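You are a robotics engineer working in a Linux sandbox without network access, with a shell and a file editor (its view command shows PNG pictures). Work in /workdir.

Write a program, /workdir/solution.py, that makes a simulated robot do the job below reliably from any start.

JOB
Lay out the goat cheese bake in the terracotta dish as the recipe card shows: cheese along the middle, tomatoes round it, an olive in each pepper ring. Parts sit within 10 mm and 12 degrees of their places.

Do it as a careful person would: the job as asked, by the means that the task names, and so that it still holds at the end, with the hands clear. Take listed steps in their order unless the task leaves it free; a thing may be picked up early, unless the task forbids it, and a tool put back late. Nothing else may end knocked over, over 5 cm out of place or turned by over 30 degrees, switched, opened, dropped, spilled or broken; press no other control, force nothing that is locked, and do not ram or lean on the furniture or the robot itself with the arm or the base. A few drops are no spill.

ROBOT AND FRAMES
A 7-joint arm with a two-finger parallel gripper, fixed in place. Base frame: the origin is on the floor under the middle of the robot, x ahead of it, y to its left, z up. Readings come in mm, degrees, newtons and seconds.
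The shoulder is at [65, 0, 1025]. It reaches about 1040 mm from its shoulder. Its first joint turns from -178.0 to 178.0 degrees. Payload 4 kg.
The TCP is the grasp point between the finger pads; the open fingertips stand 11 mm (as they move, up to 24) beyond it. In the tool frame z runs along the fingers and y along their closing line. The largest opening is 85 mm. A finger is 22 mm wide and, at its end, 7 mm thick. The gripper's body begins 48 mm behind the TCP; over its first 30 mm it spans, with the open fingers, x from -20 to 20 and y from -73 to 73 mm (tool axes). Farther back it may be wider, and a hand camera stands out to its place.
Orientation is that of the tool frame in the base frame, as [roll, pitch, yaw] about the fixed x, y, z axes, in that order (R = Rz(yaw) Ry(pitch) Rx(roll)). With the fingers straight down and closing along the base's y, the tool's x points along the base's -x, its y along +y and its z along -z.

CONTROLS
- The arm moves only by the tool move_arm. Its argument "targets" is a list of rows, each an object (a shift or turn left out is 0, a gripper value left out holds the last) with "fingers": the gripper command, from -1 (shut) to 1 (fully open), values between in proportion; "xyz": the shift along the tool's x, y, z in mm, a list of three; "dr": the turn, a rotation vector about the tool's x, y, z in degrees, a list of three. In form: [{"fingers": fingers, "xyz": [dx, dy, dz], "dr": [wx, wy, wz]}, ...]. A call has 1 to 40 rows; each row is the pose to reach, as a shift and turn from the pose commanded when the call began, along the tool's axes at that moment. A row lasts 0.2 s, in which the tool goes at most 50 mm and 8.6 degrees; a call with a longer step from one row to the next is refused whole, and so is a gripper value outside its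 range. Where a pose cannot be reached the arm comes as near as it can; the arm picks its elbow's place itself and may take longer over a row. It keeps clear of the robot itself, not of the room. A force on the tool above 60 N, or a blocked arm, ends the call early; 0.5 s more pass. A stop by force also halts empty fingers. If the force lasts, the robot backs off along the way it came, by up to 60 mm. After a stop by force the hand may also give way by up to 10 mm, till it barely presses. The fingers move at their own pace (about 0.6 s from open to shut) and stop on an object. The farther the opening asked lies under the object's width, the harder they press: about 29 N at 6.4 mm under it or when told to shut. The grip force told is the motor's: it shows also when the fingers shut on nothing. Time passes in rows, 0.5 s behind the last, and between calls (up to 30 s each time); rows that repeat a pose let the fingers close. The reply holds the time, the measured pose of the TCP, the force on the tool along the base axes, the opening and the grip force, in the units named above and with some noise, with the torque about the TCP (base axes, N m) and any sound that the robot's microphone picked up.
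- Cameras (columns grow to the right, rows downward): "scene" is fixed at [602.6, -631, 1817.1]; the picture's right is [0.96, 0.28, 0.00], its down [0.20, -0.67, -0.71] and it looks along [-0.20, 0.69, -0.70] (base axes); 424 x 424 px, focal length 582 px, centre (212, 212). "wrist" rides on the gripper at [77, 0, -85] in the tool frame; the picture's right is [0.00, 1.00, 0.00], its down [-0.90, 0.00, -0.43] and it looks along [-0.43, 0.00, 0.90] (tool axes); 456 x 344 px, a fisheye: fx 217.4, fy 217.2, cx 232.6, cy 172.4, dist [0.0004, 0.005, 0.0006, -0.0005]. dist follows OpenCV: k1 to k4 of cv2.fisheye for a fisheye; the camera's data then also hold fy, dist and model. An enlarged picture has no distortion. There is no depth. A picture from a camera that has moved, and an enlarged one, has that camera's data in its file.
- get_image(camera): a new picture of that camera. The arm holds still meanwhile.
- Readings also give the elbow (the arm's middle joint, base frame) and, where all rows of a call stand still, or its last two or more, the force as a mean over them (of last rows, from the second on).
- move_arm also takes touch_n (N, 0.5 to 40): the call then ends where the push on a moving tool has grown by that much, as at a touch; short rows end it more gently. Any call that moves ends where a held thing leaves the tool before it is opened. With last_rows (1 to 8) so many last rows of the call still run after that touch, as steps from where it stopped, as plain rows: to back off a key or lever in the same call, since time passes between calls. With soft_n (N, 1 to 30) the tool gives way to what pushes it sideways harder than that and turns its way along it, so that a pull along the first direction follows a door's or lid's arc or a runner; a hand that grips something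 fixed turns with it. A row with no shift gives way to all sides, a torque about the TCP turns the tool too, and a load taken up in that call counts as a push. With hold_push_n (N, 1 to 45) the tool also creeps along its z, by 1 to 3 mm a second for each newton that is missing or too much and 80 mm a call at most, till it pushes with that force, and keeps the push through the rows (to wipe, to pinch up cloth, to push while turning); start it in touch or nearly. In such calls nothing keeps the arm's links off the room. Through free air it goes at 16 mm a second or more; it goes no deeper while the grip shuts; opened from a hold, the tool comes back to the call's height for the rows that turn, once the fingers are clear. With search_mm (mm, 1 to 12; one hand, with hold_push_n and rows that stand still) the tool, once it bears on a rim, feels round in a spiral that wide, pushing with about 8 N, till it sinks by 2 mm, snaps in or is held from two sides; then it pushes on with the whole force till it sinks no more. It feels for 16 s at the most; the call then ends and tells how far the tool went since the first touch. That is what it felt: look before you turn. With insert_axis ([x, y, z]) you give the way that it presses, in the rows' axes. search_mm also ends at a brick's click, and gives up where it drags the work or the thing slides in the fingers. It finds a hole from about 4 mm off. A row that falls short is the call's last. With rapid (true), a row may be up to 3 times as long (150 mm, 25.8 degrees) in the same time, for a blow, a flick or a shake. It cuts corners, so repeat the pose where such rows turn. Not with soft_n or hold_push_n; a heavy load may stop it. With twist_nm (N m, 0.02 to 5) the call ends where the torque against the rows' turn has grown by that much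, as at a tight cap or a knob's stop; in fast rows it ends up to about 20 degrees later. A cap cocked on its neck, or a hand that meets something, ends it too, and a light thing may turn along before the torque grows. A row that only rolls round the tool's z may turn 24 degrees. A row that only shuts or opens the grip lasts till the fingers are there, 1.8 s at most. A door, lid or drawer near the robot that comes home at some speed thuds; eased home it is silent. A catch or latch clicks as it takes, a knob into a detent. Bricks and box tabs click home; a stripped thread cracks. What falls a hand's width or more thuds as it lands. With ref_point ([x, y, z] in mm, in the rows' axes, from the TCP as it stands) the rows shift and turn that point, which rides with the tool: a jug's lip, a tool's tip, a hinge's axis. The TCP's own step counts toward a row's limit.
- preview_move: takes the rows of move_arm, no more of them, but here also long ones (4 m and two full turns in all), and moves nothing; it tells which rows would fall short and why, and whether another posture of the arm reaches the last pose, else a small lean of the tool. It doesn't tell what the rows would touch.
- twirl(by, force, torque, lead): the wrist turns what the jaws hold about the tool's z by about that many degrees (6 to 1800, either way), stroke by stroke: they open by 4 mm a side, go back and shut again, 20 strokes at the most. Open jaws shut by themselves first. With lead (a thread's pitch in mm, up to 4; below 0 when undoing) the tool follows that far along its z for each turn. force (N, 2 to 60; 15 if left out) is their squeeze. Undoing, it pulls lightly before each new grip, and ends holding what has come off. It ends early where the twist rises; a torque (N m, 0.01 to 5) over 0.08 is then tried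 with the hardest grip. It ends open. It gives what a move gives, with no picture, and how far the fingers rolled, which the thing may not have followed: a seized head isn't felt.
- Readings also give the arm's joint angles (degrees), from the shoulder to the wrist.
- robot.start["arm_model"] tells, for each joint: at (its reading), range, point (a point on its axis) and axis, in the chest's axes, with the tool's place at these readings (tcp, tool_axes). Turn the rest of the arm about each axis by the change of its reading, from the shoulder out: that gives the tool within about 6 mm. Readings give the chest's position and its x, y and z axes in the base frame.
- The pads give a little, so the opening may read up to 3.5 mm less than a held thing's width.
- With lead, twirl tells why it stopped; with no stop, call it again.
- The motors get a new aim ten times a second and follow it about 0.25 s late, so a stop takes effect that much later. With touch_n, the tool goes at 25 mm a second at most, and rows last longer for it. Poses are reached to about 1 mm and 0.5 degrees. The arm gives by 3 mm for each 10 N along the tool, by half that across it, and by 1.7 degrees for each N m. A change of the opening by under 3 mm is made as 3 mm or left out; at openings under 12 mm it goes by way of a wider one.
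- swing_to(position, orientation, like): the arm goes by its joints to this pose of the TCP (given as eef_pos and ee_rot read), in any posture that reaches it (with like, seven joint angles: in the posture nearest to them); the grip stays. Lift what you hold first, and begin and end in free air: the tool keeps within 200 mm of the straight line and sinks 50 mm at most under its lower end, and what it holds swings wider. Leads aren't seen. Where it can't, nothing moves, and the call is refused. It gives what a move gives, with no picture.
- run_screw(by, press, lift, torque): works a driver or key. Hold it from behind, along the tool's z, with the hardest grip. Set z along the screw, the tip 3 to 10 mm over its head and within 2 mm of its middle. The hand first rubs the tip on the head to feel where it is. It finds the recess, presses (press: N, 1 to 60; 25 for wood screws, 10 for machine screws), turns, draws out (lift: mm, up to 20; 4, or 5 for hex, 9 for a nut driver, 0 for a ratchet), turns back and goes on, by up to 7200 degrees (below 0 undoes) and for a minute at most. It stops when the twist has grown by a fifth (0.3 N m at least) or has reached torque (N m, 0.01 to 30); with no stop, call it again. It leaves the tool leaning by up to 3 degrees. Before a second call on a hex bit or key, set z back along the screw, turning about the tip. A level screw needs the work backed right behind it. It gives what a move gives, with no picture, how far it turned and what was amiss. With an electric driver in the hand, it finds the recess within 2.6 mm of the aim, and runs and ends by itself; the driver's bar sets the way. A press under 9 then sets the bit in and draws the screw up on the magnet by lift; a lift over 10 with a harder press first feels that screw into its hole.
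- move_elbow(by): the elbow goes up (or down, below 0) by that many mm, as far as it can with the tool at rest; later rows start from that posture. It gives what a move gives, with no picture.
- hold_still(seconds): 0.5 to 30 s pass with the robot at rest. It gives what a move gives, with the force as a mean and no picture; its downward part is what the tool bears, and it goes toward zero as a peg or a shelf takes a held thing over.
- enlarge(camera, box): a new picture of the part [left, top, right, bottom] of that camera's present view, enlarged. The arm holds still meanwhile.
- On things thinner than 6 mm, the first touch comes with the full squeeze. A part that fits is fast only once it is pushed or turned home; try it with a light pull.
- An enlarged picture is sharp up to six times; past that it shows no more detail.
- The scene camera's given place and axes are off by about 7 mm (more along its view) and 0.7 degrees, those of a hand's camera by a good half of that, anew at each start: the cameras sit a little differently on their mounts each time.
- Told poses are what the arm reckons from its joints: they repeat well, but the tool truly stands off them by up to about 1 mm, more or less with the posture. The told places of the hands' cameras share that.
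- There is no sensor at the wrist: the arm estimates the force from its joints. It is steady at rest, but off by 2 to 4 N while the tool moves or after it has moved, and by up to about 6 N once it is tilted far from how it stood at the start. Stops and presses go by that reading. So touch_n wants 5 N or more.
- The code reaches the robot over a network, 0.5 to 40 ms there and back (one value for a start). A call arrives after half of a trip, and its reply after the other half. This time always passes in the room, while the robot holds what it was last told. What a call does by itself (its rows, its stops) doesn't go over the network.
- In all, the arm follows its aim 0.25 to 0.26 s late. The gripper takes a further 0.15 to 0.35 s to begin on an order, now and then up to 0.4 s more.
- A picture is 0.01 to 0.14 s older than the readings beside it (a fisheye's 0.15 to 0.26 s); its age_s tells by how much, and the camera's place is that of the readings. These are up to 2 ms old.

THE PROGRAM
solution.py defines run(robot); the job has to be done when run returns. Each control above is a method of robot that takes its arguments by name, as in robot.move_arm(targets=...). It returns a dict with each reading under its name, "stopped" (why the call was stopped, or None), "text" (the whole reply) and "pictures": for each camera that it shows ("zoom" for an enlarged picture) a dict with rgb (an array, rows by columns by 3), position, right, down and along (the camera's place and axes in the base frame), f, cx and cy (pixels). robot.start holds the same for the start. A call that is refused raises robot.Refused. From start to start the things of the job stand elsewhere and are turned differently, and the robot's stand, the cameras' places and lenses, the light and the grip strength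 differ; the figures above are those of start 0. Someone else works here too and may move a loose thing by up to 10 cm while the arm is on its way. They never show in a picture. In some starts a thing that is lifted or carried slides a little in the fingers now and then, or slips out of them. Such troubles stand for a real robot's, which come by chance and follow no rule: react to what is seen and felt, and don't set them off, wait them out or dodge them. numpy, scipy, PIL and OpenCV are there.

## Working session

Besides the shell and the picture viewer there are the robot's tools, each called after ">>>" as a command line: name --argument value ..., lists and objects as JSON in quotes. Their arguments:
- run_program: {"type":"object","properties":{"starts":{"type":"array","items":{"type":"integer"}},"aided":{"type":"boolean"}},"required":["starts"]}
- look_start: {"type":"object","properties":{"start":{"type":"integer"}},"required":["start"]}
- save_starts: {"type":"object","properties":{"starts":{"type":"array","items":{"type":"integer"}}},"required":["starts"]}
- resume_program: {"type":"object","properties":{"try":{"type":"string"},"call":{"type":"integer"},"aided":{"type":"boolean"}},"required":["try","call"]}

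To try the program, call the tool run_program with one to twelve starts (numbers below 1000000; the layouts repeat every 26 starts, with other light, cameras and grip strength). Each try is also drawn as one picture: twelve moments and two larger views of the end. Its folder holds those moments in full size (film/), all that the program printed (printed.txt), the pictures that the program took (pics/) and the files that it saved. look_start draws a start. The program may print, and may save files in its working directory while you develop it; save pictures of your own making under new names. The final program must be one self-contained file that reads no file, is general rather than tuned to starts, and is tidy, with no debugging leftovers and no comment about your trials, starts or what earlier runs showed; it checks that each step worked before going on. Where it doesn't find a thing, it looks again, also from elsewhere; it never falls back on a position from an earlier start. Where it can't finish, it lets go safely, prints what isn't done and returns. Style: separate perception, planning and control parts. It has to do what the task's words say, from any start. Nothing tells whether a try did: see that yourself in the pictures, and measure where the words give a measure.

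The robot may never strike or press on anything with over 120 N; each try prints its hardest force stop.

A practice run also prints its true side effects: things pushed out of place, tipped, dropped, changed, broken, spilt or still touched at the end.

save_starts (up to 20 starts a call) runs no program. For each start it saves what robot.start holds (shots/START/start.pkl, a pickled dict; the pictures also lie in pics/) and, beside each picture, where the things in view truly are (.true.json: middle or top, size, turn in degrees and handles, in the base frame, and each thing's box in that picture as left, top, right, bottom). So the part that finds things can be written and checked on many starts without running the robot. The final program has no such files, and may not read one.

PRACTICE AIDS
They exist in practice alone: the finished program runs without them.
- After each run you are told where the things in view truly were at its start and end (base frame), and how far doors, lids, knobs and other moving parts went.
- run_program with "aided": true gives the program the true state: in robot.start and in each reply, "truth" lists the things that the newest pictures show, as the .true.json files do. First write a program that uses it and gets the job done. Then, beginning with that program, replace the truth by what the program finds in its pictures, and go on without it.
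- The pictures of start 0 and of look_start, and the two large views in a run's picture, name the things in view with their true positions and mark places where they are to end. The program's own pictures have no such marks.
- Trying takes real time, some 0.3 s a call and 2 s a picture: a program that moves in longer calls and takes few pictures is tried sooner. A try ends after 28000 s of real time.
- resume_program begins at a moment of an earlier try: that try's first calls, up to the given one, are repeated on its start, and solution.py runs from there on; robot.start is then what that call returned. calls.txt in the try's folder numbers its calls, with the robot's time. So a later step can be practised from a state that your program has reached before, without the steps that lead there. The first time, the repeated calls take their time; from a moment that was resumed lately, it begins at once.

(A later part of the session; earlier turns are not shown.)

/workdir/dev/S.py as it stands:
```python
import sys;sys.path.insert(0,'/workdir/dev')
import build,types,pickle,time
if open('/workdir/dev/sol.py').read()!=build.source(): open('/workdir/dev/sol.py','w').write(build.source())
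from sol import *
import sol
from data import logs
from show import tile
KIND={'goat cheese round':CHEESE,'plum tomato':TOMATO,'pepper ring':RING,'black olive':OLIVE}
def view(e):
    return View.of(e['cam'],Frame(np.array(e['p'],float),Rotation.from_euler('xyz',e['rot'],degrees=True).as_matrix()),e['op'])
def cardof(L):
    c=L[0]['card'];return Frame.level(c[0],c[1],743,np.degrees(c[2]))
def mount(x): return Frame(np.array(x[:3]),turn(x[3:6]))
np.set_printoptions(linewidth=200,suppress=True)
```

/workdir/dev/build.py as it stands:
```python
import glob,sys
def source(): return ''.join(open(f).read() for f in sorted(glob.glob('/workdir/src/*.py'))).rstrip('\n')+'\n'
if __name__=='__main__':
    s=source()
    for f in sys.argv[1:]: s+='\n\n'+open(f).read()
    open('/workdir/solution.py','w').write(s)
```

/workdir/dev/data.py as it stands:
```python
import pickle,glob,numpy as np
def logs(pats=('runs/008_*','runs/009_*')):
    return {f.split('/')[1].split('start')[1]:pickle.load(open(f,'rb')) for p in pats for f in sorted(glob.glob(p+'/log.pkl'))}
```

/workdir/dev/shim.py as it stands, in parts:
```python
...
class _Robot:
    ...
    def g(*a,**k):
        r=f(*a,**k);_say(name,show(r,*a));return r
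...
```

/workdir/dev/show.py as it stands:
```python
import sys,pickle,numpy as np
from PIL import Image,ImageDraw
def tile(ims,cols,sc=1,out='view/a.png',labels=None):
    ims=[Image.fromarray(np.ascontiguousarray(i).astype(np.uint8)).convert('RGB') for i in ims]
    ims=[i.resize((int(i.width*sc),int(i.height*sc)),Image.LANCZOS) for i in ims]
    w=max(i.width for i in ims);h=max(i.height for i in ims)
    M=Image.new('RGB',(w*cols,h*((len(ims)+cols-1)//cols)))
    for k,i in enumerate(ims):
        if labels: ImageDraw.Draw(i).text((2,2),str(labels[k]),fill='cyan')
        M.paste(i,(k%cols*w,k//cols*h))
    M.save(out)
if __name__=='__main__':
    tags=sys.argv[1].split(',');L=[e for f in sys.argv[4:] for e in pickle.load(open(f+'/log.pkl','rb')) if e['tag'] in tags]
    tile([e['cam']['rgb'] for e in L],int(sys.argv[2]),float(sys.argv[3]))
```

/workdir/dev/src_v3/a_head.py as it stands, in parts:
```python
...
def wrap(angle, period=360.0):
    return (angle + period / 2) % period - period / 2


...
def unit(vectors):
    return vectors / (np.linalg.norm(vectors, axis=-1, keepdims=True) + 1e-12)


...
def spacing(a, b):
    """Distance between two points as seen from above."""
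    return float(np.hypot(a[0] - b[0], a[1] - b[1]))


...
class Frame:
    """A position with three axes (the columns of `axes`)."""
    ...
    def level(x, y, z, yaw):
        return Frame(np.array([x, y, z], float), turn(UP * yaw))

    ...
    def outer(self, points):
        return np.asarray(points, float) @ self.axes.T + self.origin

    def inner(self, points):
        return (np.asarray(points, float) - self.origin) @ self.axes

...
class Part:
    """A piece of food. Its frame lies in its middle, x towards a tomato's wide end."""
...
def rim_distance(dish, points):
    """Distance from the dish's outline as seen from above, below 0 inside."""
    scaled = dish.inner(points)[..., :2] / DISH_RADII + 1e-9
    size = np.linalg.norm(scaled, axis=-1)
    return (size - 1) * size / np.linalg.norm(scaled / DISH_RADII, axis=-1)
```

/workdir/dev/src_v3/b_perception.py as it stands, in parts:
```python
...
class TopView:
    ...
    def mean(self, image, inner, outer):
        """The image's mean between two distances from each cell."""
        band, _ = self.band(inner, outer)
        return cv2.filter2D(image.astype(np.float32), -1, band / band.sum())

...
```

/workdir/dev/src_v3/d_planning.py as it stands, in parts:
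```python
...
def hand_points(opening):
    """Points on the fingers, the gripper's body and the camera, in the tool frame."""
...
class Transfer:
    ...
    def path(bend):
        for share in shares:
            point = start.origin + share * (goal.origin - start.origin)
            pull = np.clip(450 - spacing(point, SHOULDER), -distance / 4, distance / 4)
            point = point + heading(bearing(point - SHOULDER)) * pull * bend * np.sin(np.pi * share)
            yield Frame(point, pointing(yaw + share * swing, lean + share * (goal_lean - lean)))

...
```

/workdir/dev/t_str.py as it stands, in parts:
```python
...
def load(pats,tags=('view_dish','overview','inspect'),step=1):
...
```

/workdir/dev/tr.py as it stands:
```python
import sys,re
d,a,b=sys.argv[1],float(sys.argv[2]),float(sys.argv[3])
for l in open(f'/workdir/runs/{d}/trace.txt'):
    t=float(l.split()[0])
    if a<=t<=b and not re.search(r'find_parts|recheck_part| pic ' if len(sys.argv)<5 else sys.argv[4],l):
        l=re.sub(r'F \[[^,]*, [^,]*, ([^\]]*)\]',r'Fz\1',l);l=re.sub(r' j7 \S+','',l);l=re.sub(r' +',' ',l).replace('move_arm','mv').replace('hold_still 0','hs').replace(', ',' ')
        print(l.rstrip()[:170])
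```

```bash
cd /workdir; python3 dev/tr.py 045_start45 160 270 'find_parts| pic |recheck_part tom|mv [0-9]* \[.*g 0.[0-2] *$' | cut -c1-150 | grep -vE 'measure_dish' | tail -42
```

```text
 214.7 #132 mv 4 [117.9 623.6 783.7] Fz-2.1 op 35.6/31.9 g 12.5 HELD [ 0.5 0. 15.7] yaw -0 tilt 2
 216.2 #133 mv 5 [118.1 624.4 835.1] Fz-2.5 op 35.6/31.9 g 12.6 HELD [ 0.6 -0.2 16.1] yaw -0 tilt 2
 219.9 #134 mv 16 [272.6 355.4 835.9] Fz-0.8 op 35.6/31.9 g 12.6 HELD [-0. 0.5 15.9] yaw -1 tilt 2
 223.7 #136 mv 16 T [273.4 355.4 783.8] Fz1.5 op 35.6/31.9 g 11.9 HELD [ 0.9 -0.1 15.8] yaw -1 tilt 2
 225.0 #137 mv 3 [274.3 354.7 782.9] Fz1.5 op 41.6/41.1 g 0.0
 226.1 #138 hs [274.3 354.7 782.9] Fz1.5 op 41.6/41.1 g 0.1
 227.6 #139 mv 5 [273.9 355.8 823.2] Fz-2.9 op 41.6/41.1 g 0.0
 228.7 #140 mv 3 [273.3 355.1 852.9] Fz-1.0 op 41.6/41.1 g 0.0
 230.6 #141 mv 7 [318.3 281.8 946.8] Fz-0.5 op 85.2/85.0 g 0.1
 232.4 #144 mv 6 [392.8 215.7 947.6] Fz0.0 op 85.2/85.0 g 0.0
 232.4 recheck_part cheese [308.7 307.9 761.1] yaw -0 tilt 0 sc 0.50 | err [-0.3 2.9 0.1] dyaw 0 truetilt 0
 232.4 measure_part cheese [310.4 305.1 761.3] yaw 0 tilt 0 sc 0.62 | err [1.4 0.1 0.3] dyaw 0 truetilt 0
 232.4 recheck_part cheese [362.1 330. 761.1] yaw -0 tilt 0 sc 0.71 | err [ 1.1 -1. 0.1] dyaw 0 truetilt 0
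 232.4 recheck_part cheese [418.9 353.2 761.4] yaw -0 tilt 0 sc 0.55 | err [ 0.9 -0.8 0.4] dyaw 0 truetilt 0
 232.4 measure_part tomato [275.2 355.3 767.8] yaw 36 tilt 0 sc 0.74 | err [ 1.2 -0.7 -0.2] dyaw -1 truetilt 0
 232.4 RESULT tomato at (-74 51) in the dish [2. 1.4]
 232.4 ==== FILL tomato at (74 51) in the dish after call 145
 237.3 #146 mv 16 [215.2 586.9 915.1] Fz1.1 op 85.2/85.0 g 0.0
 239.1 #149 mv 6 [314.0 562.3 918.3] Fz0.6 op 85.2/85.0 g 0.0
 239.1 measure_part tomato [236. 662.7 760.5] yaw 74 tilt 0 sc 0.83 | err [ 1. -0.3 0.5] dyaw -0 truetilt 0
 239.1 plan_transfer w 38.5 open 54.5 cost 3.0/9.9 pick tilt 8 tw -2 put tilt 8 tw -49 room 15.6 2.1 nb 3
 241.6 #151 mv 7 [232.2 653.7 832.9] Fz-0.2 op 55.2/54.5 g 0.1
 242.7 #152 mv 3 [234.2 652.7 833.3] Fz0.5 op 55.2/54.5 g 0.1
 245.9 #154 mv 13 T [235.1 660.0 779.5] Fz1.7 op 55.2/54.5 g 0.0
 247.4 #155 mv 3 [235.2 659.9 779.4] Fz1.7 op 35.2/31.9 g 9.8 HELD [ 0.2 -1.1 19.6] yaw 0 tilt 0
 248.4 #156 hs [235.1 659.9 779.4] Fz1.6 op 35.2/31.9 g 9.5 HELD [ 0.3 -1. 19.6] yaw 0 tilt 0
 249.9 #157 mv 5 [235.5 659.5 787.0] Fz-1.2 op 35.2/31.9 g 9.7 HELD [ 0.8 -0.6 19.3] yaw 0 tilt 0
 251.5 #158 mv 5 [234.6 660.9 838.7] Fz-1.5 op 35.2/31.9 g 9.6 HELD [ 0.5 -0.5 18.9] yaw 0 tilt 0
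 255.2 #159 mv 16 [410.0 408.2 838.3] Fz0.4 op 35.2/31.9 g 9.2 HELD [ 0.4 -0.6 19.5] yaw 0 tilt 0
 258.8 #161 mv 15 T [410.9 409.8 786.6] Fz2.6 op 35.2/31.9 g 9.1 HELD [ 0.5 -0.9 18.9] yaw 0 tilt 0
 260.1 #162 mv 3 [411.0 409.3 786.6] Fz1.5 op 40.4/40.7 g 0.1
 261.1 #163 hs [411.0 409.3 786.6] Fz1.3 op 40.0/40.7 g 0.1
 262.7 #164 mv 5 [405.0 409.3 826.3] Fz-1.2 op 40.4/40.7 g 0.0
 263.8 #165 mv 3 [405.3 409.3 853.0] Fz0.0 op 40.4/40.7 g 0.0
 266.5 #166 mv 11 [318.4 281.5 947.1] Fz0.1 op 84.8/85.0 g 0.1
 268.3 #169 mv 6 [393.6 216.3 947.7] Fz-0.5 op 84.8/85.0 g 0.1
 268.3 recheck_part cheese [310.6 305.2 761.5] yaw 0 tilt 0 sc 0.63 | err [1.6 0.2 0.5] dyaw 0 truetilt 0
 268.3 recheck_part cheese [362.2 330.1 761.3] yaw -0 tilt 0 sc 0.69 | err [ 1.2 -0.9 0.3] dyaw 0 truetilt 0
 268.3 recheck_part cheese [419. 353.2 761.6] yaw -0 tilt 0 sc 0.54 | err [ 1. -0.8 0.6] dyaw 0 truetilt 0
 268.3 measure_part tomato [415.1 410.2 767.8] yaw 4 tilt 0 sc 0.77 | err [ 1.1 -0.8 -0.2] dyaw -1 truetilt 0
 268.3 RESULT tomato at (74 51) in the dish [3.7 0.7]
 268.3 ==== FILL tomato at (0 61) in the dish after call 170
```

```bash
cd /workdir; python3 dev/tr.py 045_start45 160 214 'find_parts| pic |recheck_part' | grep -E 'FILL|plan_|measure_part|RESULT' | cut -c1-150; cat > dev/t_push.py <<'E'
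import sys;sys.path.insert(0,'/workdir/dev')
from S import *
import glob
# true cheese offsets (dish frame) before the tomatoes, after the first side, after the second
for f in sorted(sum([glob.glob('/workdir/runs/'+p) for p in sys.argv[1:]],[])):
    L=pickle.load(open(f+'/log.pkl','rb'));SN=pickle.load(open(f+'/snap.pkl','rb'));out=[]
    for cnt in (3,6,9):
        ks=[k for k,v in SN.items() if len(v['placed'])==cnt]
        if not ks: continue
        e=[e for e in L if e['n']<=ks[-1] and e['tag']=='view_dish'][-2];d=[t for t in e['truth'] if 'dish' in t['name']][0];D0=Frame(*SN[ks[-1]]['dish'])
        D=Frame.level(*d['centre'][:2],740,D0.yaw+wrap(d['yaw']-D0.yaw,180))
        C=sorted([D.inner(t['centre'])[:2] for t in e['truth'] if 'cheese' in t['name'] and rim_distance(D,np.array(t['centre']))<0],key=lambda p:p[0])
        out.append(' '.join('%+2.0f,%+2.0f'%(c[0]-x,c[1]) for c,x in zip(C,(-60,0,60))))
    print(f[14:],' | '.join(out),' dish err',(D.inner(D0.origin))[:2].round(1))
E
python3 dev/t_push.py '045_*'
```

```text
 167.2 measure_part cheese [678.6 105.1 762. ] yaw 0 tilt 0 sc 0.82 | err [ 0.6 -0.9 0. ] dyaw 0 truetilt 0
 167.2 plan_transfer w 48.0 open 64.0 cost 0.0/0.0 pick tilt 0 tw 5 put tilt 0 tw 6 room 34.2 19.4 nb 0
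 196.5 measure_part cheese [418.9 352.9 761.3] yaw -0 tilt 0 sc 0.57 | err [ 0.9 -1.1 0.3] dyaw 0 truetilt 0
 196.5 RESULT cheese round at (60 0) in the dish [1.3 0. ]
 196.5 ==== FILL tomato at (-74 51) in the dish after call 120
 203.1 measure_part tomato [118.1 624.3 760.5] yaw 71 tilt 0 sc 0.79 | err [1.1 0.3 0.5] dyaw 0 truetilt 0
 203.1 plan_transfer w 38.5 open 54.5 cost 0.0/7.2 pick tilt 0 tw -14 put tilt 0 tw -22 room 15.9 1.7 nb 5
045_start35 +0,-0 +1,-0 -0,+0 | +1,-2 +1,+0 -2,-5 | +1,-2 +1,-0 -3,-0  dish err [-0.2  0.6]
045_start39 +1,-1 +0,+0 +0,-0 | +1,-1 +0,+0 -1,-4 | +2,+3 -1,+1 -2,-3  dish err [0.  0.7]
045_start40 +1,+0 +1,-0 +0,-0 | +1,-1 +1,-0 -0,-2 | +2,+3 +1,-1 -1,+1  dish err [ 0.9 -1. ]
045_start41 -0,+0 +1,+2 -0,+0 | +1,-4 +1,+2 -1,-4 | -0,-5 +0,+1 -2,-4  dish err [-1.5 -0.1]
045_start42 +2,+1 -1,+1 +1,+0 | +3,-4 -1,+1 +1,+0 | +3,+1 -1,+1 -1,+3  dish err [-0.7  1.2]
045_start43 +1,-1 +1,+1 +1,-0 | +1,-5 +1,+1 -1,-3 | +3,+0 +1,+1 +0,-2  dish err [ 1.  -0.3]
045_start44 +1,+1 +0,+1 +2,+2 | -0,+0 -1,+1 +2,-0 | +3,+4 -0,+1 -5,-3  dish err [-0.4  0.5]
045_start45 -1,-1 -2,-2 -0,-0 | +0,-7 -2,-2 -0,-0 | +1,-6 -2,-2 -1,+2  dish err [ 0.6 -0.8]
045_start46 -0,+1 -2,+2 -2,+1 | -0,-1 -3,+3 -4,-2 | +1,+1 -3,+1 -3,-3  dish err [0.9 0.2]
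045_start47 +1,-1 +1,-1 +1,-1 | +2,-6 +1,-1 +1,-2 | +61,-1 +60,+0  dish err [ 0.4 -1.2]
045_start48 -0,+0 -0,+1 -1,+2 | +1,-2 -0,+1 -1,-1 | +2,+2 -0,+1 -3,+4  dish err [0.6 1.3]
045_start49 +0,+0 +1,+0 +0,+0 | +2,-4 +1,+0 -0,-2 | +3,+0 +1,+0 -0,-2  dish err [0.8 0.4]
```

```bash
cd /workdir; cat > dev/t_push2.py <<'E'
import sys;sys.path.insert(0,'/workdir/dev')
from S import *
import glob,re
fr=lambda f:f and Frame(*f);pp=lambda p:Part(p[0],fr(p[1]),p[2])
rows=[]
for f in sorted(sum([glob.glob('/workdir/runs/'+p) for p in sys.argv[1:]],[])):
    L=pickle.load(open(f+'/log.pkl','rb'))
    for i,e in enumerate(L):
        if e['tag']!='transfer' or not e['truth']: continue
        tool=Frame(np.array(e['p'],float),Rotation.from_euler('xyz',e['rot'],degrees=True).as_matrix())
        if not 33<e['op']<38.5: continue
        # release pose from the trace
        txt=open(f+'/trace.txt').read();m=re.search(r'#%d move_arm \d+ T \[(.*?)\].*\n.*#%d move_arm \d+  \[(.*?)\].*\n.*hold_still.*op (\S+)/'%(e['n']+1,e['n']+2),txt)
        if not m or i+3>=len(L) or L[i+1]['tag']!='view_dish': continue
        p0,p1=(np.array(eval(m[k])) for k in (1,2));op=float(m[3])
        prev=[g for g in L[:i] if g['tag']=='view_dish'][-2]
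        A=[np.array(t['centre']) for t in prev['truth'] if 'cheese' in t['name']];B=[np.array(t['centre']) for t in L[i+2]['truth'] if 'cheese' in t['name']]
        if not A or not B: continue
        a=min(A,key=lambda c:spacing(c,p1));b=min(B,key=lambda c:spacing(c,a))
        pts=Frame(p1,tool.axes).outer(hand_points(op));low=pts[pts[:,2]<771.3+1]
        room=np.hypot(*(low-a).T[:2]).min()-24
        rows.append((room,(b-a)[:2]@unit((a-p1)[:2]),771.3-pts[:,2].min(),tool.tilt,np.linalg.norm((p1-p0)[:2])))
R=np.array(sorted(rows))
for k in range(0,len(R),10): print(R[k:k+10].mean(0).round(1),R[k:k+10,1].std().round(1))
E
python3 dev/t_push2.py '045_*' '042_*' '030_*'
```

```text
Traceback (most recent call last):
  File "/workdir/dev/t_push2.py", line 21, in <module>
    room=np.hypot(*(low-a).T[:2]).min()-24
         ~~~~~~~~~~~~~~~~~~~~~~~~~~~~^^
ValueError: zero-size array to reduction operation minimum which has no identity
```

```bash
cd /workdir; wc -l src/*; cat src/a_head.py src/b_perception.py
```

```text
  169 src/a_head.py
  275 src/b_perception.py
  307 src/c_fitting.py
  314 src/d_planning.py
  152 src/e_control.py
  501 src/f_job.py
 1718 total
"""Lay out the goat cheese bake in the terracotta dish, as the recipe card shows.

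Units are mm, degrees and newtons; positions are in the base frame unless noted.
The file has five parts: facts and geometry, perception, planning, control, the job.
"""
from contextlib import suppress
from dataclasses import dataclass, replace
from functools import cache
from itertools import product
from operator import itemgetter

import cv2
import numpy as np
from scipy import ndimage
from scipy.interpolate import CubicSpline
from scipy.spatial.transform import Rotation

# ======================================================================================
# Facts and geometry
# ======================================================================================

CHEESE, TOMATO, RING, OLIVE = "cheese round", "tomato", "pepper ring", "olive"
SIZE = {CHEESE: (48.0, 48.0, 20.0), TOMATO: (63.0, 38.5, 33.0),
        RING: (41.0, 41.0, 10.0), OLIVE: (23.0, 17.6, 17.2)}
ROUND = (CHEESE, RING)
SYMMETRY = {CHEESE: 15, RING: 15, TOMATO: 360, OLIVE: 180}  # turns that leave a part as it was

TABLE_Z = 740.0
TRAY_Z = TABLE_Z + 4
BOARD_Z = TABLE_Z + 12
SAUCE_Z = TABLE_Z + 11.3
CHEESE_TOP_Z = SAUCE_Z + SIZE[CHEESE][2]
RIM_Z = TABLE_Z + 43
DISH_RADII = np.array([169.8, 110.7])
BOARD_SIZE = np.array([270.0, 240.0])
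CARD_WIDTH, CARD_LENGTH, CARD_SLOPE = 432.0, 305.0, np.radians(60)

SHOULDER = np.array([65.0, 0.0, 1025.0])
UP = np.array([0.0, 0.0, 1.0])


def wrap(angle, period=360.0):
    return (angle + period / 2) % period - period / 2


def heading(angle):
    return np.array([np.cos(np.radians(angle)), np.sin(np.radians(angle)), 0.0])


def bearing(vector):
    return np.degrees(np.arctan2(vector[1], vector[0]))


def unit(vectors):
    return vectors / (np.linalg.norm(vectors, axis=-1, keepdims=True) + 1e-12)


def turn(rotation_vector):
    return Rotation.from_rotvec(rotation_vector, degrees=True).as_matrix()


def turn_vector(matrix):
    return Rotation.from_matrix(matrix).as_rotvec(degrees=True)


def tilt_to(direction):
    """The shortest turn that takes the vertical to this direction, as a rotation vector."""
    axis = np.cross(UP, direction)
    return unit(axis) * np.degrees(np.arctan2(np.linalg.norm(axis), direction[2]))


def spacing(a, b):
    """Distance between two points as seen from above."""
    return float(np.hypot(a[0] - b[0], a[1] - b[1]))


def grid(*axes):
    return np.stack(np.meshgrid(*axes, indexing="ij"), -1).reshape(-1, len(axes))


@dataclass(frozen=True, eq=False)
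class Frame:
    """A position with three axes (the columns of `axes`)."""
    origin: np.ndarray
    axes: np.ndarray

    @staticmethod
    def level(x, y, z, yaw):
        return Frame(np.array([x, y, z], float), turn(UP * yaw))

    @property
    def yaw(self):
        return bearing(self.axes[:, 0])

    @property
    def tilt(self):
        return np.degrees(np.arccos(min(1.0, abs(self.axes[2, 2]))))

    def outer(self, points):
        return np.asarray(points, float) @ self.axes.T + self.origin

    def inner(self, points):
        return (np.asarray(points, float) - self.origin) @ self.axes

    def shifted(self, shift):
        return Frame(self.origin + shift, self.axes)

    def inverse(self):
        return Frame(-self.origin @ self.axes, self.axes.T)

    def __matmul__(self, other):
        return Frame(self.outer(other.origin), self.axes @ other.axes)


@dataclass(frozen=True, eq=False)
class Part:
    """A piece of food. Its frame lies in its middle, x towards a tomato's wide end."""
    kind: str
    frame: Frame
    score: float = 0.0

    @property
    def centre(self):
        return self.frame.origin

    @property
    def foot(self):
        """The height of its lowest point."""
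        half, rise = np.array(SIZE[self.kind]) / 2, self.frame.axes[2]
        if self.kind in ROUND:
            return self.centre[2] - half[0] * np.hypot(*rise[:2]) - half[2] * abs(rise[2])
        return self.centre[2] - np.linalg.norm(half * rise)

    @property
    def underside(self):
        return np.r_[self.centre[:2], self.foot]


def fingertip(opening):
    """How far the fingertips stand beyond the TCP."""
    return np.sqrt(57.1 ** 2 - (opening / 2 - 4.9) ** 2) - 32.5


def finger_thickness(behind_tip):
    return np.interp(behind_tip, [5, 7, 9, 14, 20, 35, 50], [7, 10.5, 12, 13.3, 14, 20, 32])


def card_distance(card, points):
    """Distance to the recipe card and its stand. The card's frame lies in the middle of
    its foot, x pointing to its back."""
    back, across, up = np.moveaxis(card.inner(points), -1, 0)
    return np.maximum.reduce([np.abs(across) - CARD_WIDTH / 2,
                              up * np.cos(CARD_SLOPE) - back * np.sin(CARD_SLOPE),
                              up - CARD_LENGTH * np.sin(CARD_SLOPE)])


def board_distance(board, points):
    """Distance from the cutting board's outline as seen from above, below 0 inside."""
    beyond = np.abs(board.inner(points)[..., :2]) - BOARD_SIZE / 2
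    return np.linalg.norm(np.maximum(beyond, 0), axis=-1) + np.minimum(beyond.max(-1), 0)


def rim_distance(dish, points):
    """Distance from the dish's outline as seen from above, below 0 inside."""
    scaled = dish.inner(points)[..., :2] / DISH_RADII + 1e-9
    size = np.linalg.norm(scaled, axis=-1)
    return (size - 1) * size / np.linalg.norm(scaled / DISH_RADII, axis=-1)


# ======================================================================================
# Perception: pictures
# ======================================================================================

@dataclass(frozen=True, eq=False)
class View:
    """A picture with the camera's frame and, for the wrist camera, the hand in front of it.

    Its tones are logarithmic, so that shade and exposure hardly change the first two:
    redness (R over G), yellowness (G over B) and lightness (G).
    """
    picture: dict
    tones: np.ndarray
    eye: Frame
    tool: Frame = None
    opening: float = 0.0

    @staticmethod
    def of(picture, tool=None, opening=0.0):
        red, green, blue = cv2.split(np.log(picture["rgb"].astype(np.float32) + 8))
        axes = np.column_stack([picture["right"], picture["down"], picture["along"]])
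        return View(picture, cv2.merge([red - green, green - blue, green]),
                    Frame(np.array(picture["position"], float), axes), tool, opening)

    def remounted(self, mount):
        return replace(self, eye=self.eye @ mount)

    def project(self, points):
        lens, local = self.picture, self.eye.inner(points)
        aside = np.linalg.norm(local[..., :2], axis=-1, keepdims=True) + 1e-9
        angle = np.arctan2(aside, local[..., 2:])
        if lens.get("model") == "fisheye":
            radius = angle * np.polyval([*lens["dist"][::-1], 1], angle ** 2)
        else:
            radius = np.tan(np.minimum(angle, 1.5))
        focal = [lens["f"], lens.get("fy", lens["f"])]
        return local[..., :2] / aside * radius * focal + [lens["cx"], lens["cy"]]

    def pixels_per_mm(self, point):
        return self.picture["f"] / np.linalg.norm(point - self.eye.origin)

    def shows(self, points):
        """Whether these points are in the picture and not behind the hand."""
        pixels = self.project(points)
        shown = np.all((pixels > 3) & (pixels < np.array(self.tones.shape[1::-1]) - 4), -1)
        if self.tool is None:
            return shown
        shown &= unit(self.eye.inner(points))[..., 2] > 0.55
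        eye = self.tool.inner(self.eye.origin)
        ray = self.tool.inner(points) - eye
        for face in (12, 0, -12):
            share = (face - eye[0]) / np.minimum(ray[..., 0], -1e-6)
            aside = np.abs(eye[1] + share * ray[..., 1]) - self.opening / 2
            behind = fingertip(self.opening) - eye[2] - share * ray[..., 2]
            on_finger = (behind > -3) & (aside > -2) & (aside < finger_thickness(behind + 6) + 6)
            shown &= ~((share < 1) & (on_finger | (behind > 48)))
        return shown


def sample(image, pixels):
    """The image's values at these pixels, given as an array of any shape by 2."""
    flat = pixels.reshape(-1, 2).astype(np.float32)
    rows = np.resize(flat, (len(flat) // 1024 + 1, 1024, 2))
    values = cv2.remap(image, rows, None, cv2.INTER_LINEAR, borderMode=cv2.BORDER_REPLICATE)
    values = values.reshape(-1, *image.shape[2:])[:len(flat)]
    return values.reshape(pixels.shape[:-1] + image.shape[2:])


def ramp(values, low, high):
    return np.clip((values - low) / (high - low), 0, 1).astype(np.float32)


def slopes(image, blur):
    """The image's gradient as complex numbers."""
    smooth = cv2.GaussianBlur(image, (0, 0), blur)
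    return (cv2.Sobel(smooth, -1, 1, 0) + 1j * cv2.Sobel(smooth, -1, 0, 1)) / 8


# ======================================================================================
# Perception: finding things roughly
# ======================================================================================

LEAST_LIKENESS = {CHEESE: 0.42, TOMATO: 0.45, RING: 0.25, OLIVE: 0.4}
SURE_LIKENESS = {CHEESE: 0.6, TOMATO: 0.7, RING: 0.5, OLIVE: 0.62}


def find_card(view):
    """The frame of the recipe card, a white sloping rectangle, or None."""
    white = view.picture["rgb"].min(2).astype(np.float32)
    white = np.minimum(white / np.percentile(white, 97), 1)

    def border(poses, inset):
        across = np.linspace(-1, 1, 9) * (CARD_WIDTH / 2 - 20)
        along = np.linspace(20, CARD_LENGTH - 20, 7)
        u, v = np.r_[grid(across, [inset, CARD_LENGTH - inset]),
                     grid(np.array([-1, 1]) * (CARD_WIDTH / 2 - inset), along)].T
        flat = poses[:, :1] + 1j * poses[:, 1:2] + np.exp(1j * np.radians(poses[:, 2:])) * (
            v * np.cos(CARD_SLOPE) + 1j * u)
        height = np.broadcast_to(TABLE_Z + 3 + v * np.sin(CARD_SLOPE), flat.shape)
        return np.stack([flat.real, flat.imag, height], -1)

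    def best(poses, image, inset):
        inside, outside = (border(poses, side * inset) for side in (1, -1))
        step = sample(image, view.project(inside)) - sample(image, view.project(outside))
        scores = (np.clip(step, -0.35, 0.35) * (view.shows(inside) & view.shows(outside))).mean(1)
        return poses[scores.argmax()], scores.max()

    poses = np.array([[*(SHOULDER + radius * heading(side))[:2], side + skew]
                      for radius in range(450, 1000, 20)
                      for side in np.arange(-105, 105, np.degrees(20 / radius))
                      for skew in range(-35, 36, 5)])
    blank = cv2.GaussianBlur(cv2.morphologyEx(white, cv2.MORPH_CLOSE, np.ones((7, 7))), (0, 0), 2)
    pose, score = best(poses, blank, 18)
    for inset, step in ((10, 4), (5, 1.5)):
        nearby = grid(*[np.arange(-6, 7)] * 3) * [step, step, step / 4]
        pose, score = best(pose + nearby, white, inset)
    return Frame.level(pose[0], pose[1], TABLE_Z + 3, pose[2]) if score > 0.1 else None


def wood_tone(view, card):
    """The table's colour, taken in front of the card. Other colours are judged against it."""
    points = card.outer(grid(np.arange(-120, -10, 5), np.arange(-450, 450, 5), [0]))
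    tones = sample(view.tones, view.project(points[view.shows(points)]))
    return (np.median(tones, 0) * [1, 1, 0]).astype(np.float32)


@dataclass(frozen=True, eq=False)
class TopView:
    """A square of the table, redrawn from one picture as if seen from straight above."""
    CELL = 2.0
    points: np.ndarray
    tones: np.ndarray
    shown: np.ndarray

    @staticmethod
    def of(view, centre, reach, height, card, wood):
        steps = np.arange(-reach, reach + 1, TopView.CELL)
        x, y = np.meshgrid(centre[0] + steps, centre[1] + steps)
        points = np.stack([x, y, np.full_like(x, height)], -1)
        shown = view.shows(points)
        for share in (0, 0.15, 0.3, 0.45):
            shown &= card_distance(card, points + share * (view.eye.origin - points)) > 8
        blur = max(0.3, 0.5 * TopView.CELL * view.pixels_per_mm(centre))
        tones = sample(cv2.GaussianBlur(view.tones, (0, 0), blur), view.project(points))
        return TopView(points, tones - wood, shown)

    @staticmethod
    def band(inner, outer):
        reach = int(outer / TopView.CELL)
        y, x = np.mgrid[-reach:reach + 1, -reach:reach + 1] * TopView.CELL
        return (np.hypot(x, y) >= inner) & (np.hypot(x, y) <= outer), x + 1j * y

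    def mean(self, image, inner, outer):
        """The image's mean between two distances from each cell."""
        band, _ = self.band(inner, outer)
        return cv2.filter2D(image.astype(np.float32), -1, band / band.sum())

    def morph(self, image, operation, radius):
        return cv2.morphologyEx(image.astype(np.float32), operation,
                                self.band(0, radius)[0].astype(np.uint8))

    def roundness(self, radius):
        """How well the edges round each cell follow a circle of this radius."""
        square = (slopes(self.tones, 0.7) ** 2).sum(-1)
        edges = square / (np.abs(square) + 0.012 ** 2) * self.shown
        band, offset = self.band(radius - 2.5, radius + 2.5)
        circle = band * np.exp(2j * np.angle(offset)) / band.sum()
        return cv2.filter2D(edges.real, -1, circle.real) + cv2.filter2D(edges.imag, -1, circle.imag)

    def likeness(self, kind):
        """How much each cell looks like the middle of such a part, up to about 1."""
        red, yellow, light = cv2.split(self.tones)
        green = ramp(yellow - red, 0.08, 0.22) * ramp(light, 3.0, 3.5) * self.shown
        no_ring = ramp(-self.mean(green, 10, 22), -0.25, -0.1)
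        if kind == CHEESE:
            white = ramp(-red - yellow, 0.06, 0.18) * ramp(light, 4.2, 4.5)
            return self.roundness(24) * ramp(self.mean(white, 0, 19), 0.1, 0.5) * no_ring
        if kind == RING:
            return 1.5 * (self.mean(green, 13, 22) - self.mean(green, 27, 33)
                          - 0.5 * self.mean(green, 0, 6))
        if kind == TOMATO:
            usual = cv2.medianBlur((255 * ramp(red, 0, 2.55)).astype(np.uint8), 55) / 100
            ripe = ramp(red - usual, 0.15, 0.5) * ramp(red - yellow, 0.15, 0.35) * self.shown
            return self.mean(ripe, 0, 17) - self.mean(ripe, 36, 42)
        dark = ramp(self.morph(light + 0.5 * yellow, cv2.MORPH_BLACKHAT, 16), 0.2, 0.7)
        streak = cv2.dilate(self.mean(dark, 0, 4), self.band(17, 20)[0].astype(np.uint8))
        return ((self.mean(dark, 0, 7) - 0.5 * self.mean(dark, 14, 19) - 0.5 * streak) * no_ring
                * ramp(-self.mean(red + yellow, 0, 6), -0.35, -0.1)
                * ramp(self.mean(light, 16, 26), 4.0, 4.5))

    def blackness(self):
        """How much each cell looks like the middle of an olive that lies in the sauce."""
        red, yellow, light = cv2.split(self.tones)
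        black = (ramp(-self.morph(light + 1.7 * red, cv2.MORPH_OPEN, 4), -4.45, -4.0)
                 * ramp(-red, -0.3, -0.15) * ramp(red - yellow, 0.05, 0.2))
        sauce = self.mean(ramp(red, 0.1, 0.25), 12, 20)
        return (ramp(self.mean(black, 0, 7) - self.mean(black, 13, 18), 0.2, 0.55)
                * ramp(self.roundness(9), 0.2, 0.5) * ramp(sauce, 0.1, 0.3))

    def patches(self, mask, radius):
        """The outlines of the mask's patches, without anything thinner than two radii."""
        solid = self.morph(ndimage.binary_fill_holes(mask), cv2.MORPH_OPEN, radius)
        contours, _ = cv2.findContours(solid.astype(np.uint8), cv2.RETR_EXTERNAL, cv2.CHAIN_APPROX_NONE)
        return [self.points[cells[:, 0, 1], cells[:, 0, 0], :2].astype(np.float32)
                for cells in contours if len(cells) > 20]


def blend(views, measure, centre, reach, height, card, wood):
    """The mean over the views of a measure of their top views; steep views count most."""
    total = weights = 0
    for view in views:
        top = TopView.of(view, centre, reach, height, card, wood)
        weight = ramp(top.mean(top.shown, 0, 16), 0.7, 1) * unit(view.eye.origin - top.points)[..., 2] ** 6
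        total, weights = total + weight * measure(top), weights + weight
    return top, total / (weights + 0.04)


def find_parts(views, kind, centre, reach, card, wood, dish):
    """Likely places of such parts round a centre, the likeliest first."""
    def likeness(top):
        scores = top.likeness(kind)
        if kind == OLIVE:
            scores = np.maximum(scores, top.blackness() * (rim_distance(dish, top.points) < -8))
        return top.morph(scores, cv2.MORPH_DILATE, 3)

    middle = TABLE_Z + 6 + SIZE[kind][2] / 2
    height = middle + (8 if kind == CHEESE else 0)
    top, scores = blend(views, likeness, centre, reach, height, card, wood)
    scores = cv2.GaussianBlur(scores, (0, 0), 1.5)
    peaks = (scores == ndimage.maximum_filter(scores, 17)) & (scores > LEAST_LIKENESS[kind])
    parts = [Part(kind, Frame.level(*point[:2], middle, 0), score)
             for point, score in zip(top.points[peaks], scores[peaks])]
    return sorted(parts, key=lambda part: -part.score)


def likeliest(parts, point):
    """Which of these finds is most likely the part that was last seen at this point."""
    def merit(part):
        distance = spacing(part.centre, point)
        return part.score + 0.25 * (distance < 25) - distance / 800

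    return max(parts, key=merit)


def apart(part, other):
    """Whether two finds are far enough from each other to be two things."""
    return spacing(part.centre, other.centre) > (SIZE[part.kind][1] + SIZE[other.kind][1]) / 2 - 4


def find_dish(view, centre, card, wood):
    """The frame of the dish, a large red oval, or None. The frame lies on the table."""
    top = TopView.of(view, centre, 450, RIM_Z, card, wood)
    for patch in top.patches(top.shown & (top.tones @ [1, -0.5, 0] > 0.16), 40):
        (x, y), (width, length), angle = cv2.fitEllipse(cv2.convexHull(patch))
        if np.abs(np.array([length, width]) / 2 - DISH_RADII).max() < 30:
            return Frame.level(x, y, TABLE_Z, angle + 90)
    return None


def find_board(views, centre, card, wood):
    """The frame of the cutting board, a rectangle paler than the table, or None."""
    top, pale = blend(views, lambda top: ramp(top.tones @ [-1, -1, 0], 0, 0.45),
                      centre, 700, BOARD_Z, card, wood)
    pale, points = pale[::2, ::2].astype(np.float32), top.points[::2, ::2]
    cells = grid(*[np.arange(-52, 53)] * 2, [0])[:, [1, 0, 2]] * 2 * TopView.CELL
    best, board = 0.25, None
    for yaw in range(0, 180, 3):
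        outside = (np.abs(cells @ turn(UP * yaw))[:, :2] - BOARD_SIZE / 2).max(1).reshape(105, 105)
        border = -np.sign(outside) * (np.abs(outside) < 14)
        scores = cv2.filter2D(pale, -1, 2 * border / np.abs(border).sum())
        if scores.max() > best:
            best, board = scores.max(), Frame.level(*points.reshape(-1, 3)[scores.argmax()], yaw)
    return board
```

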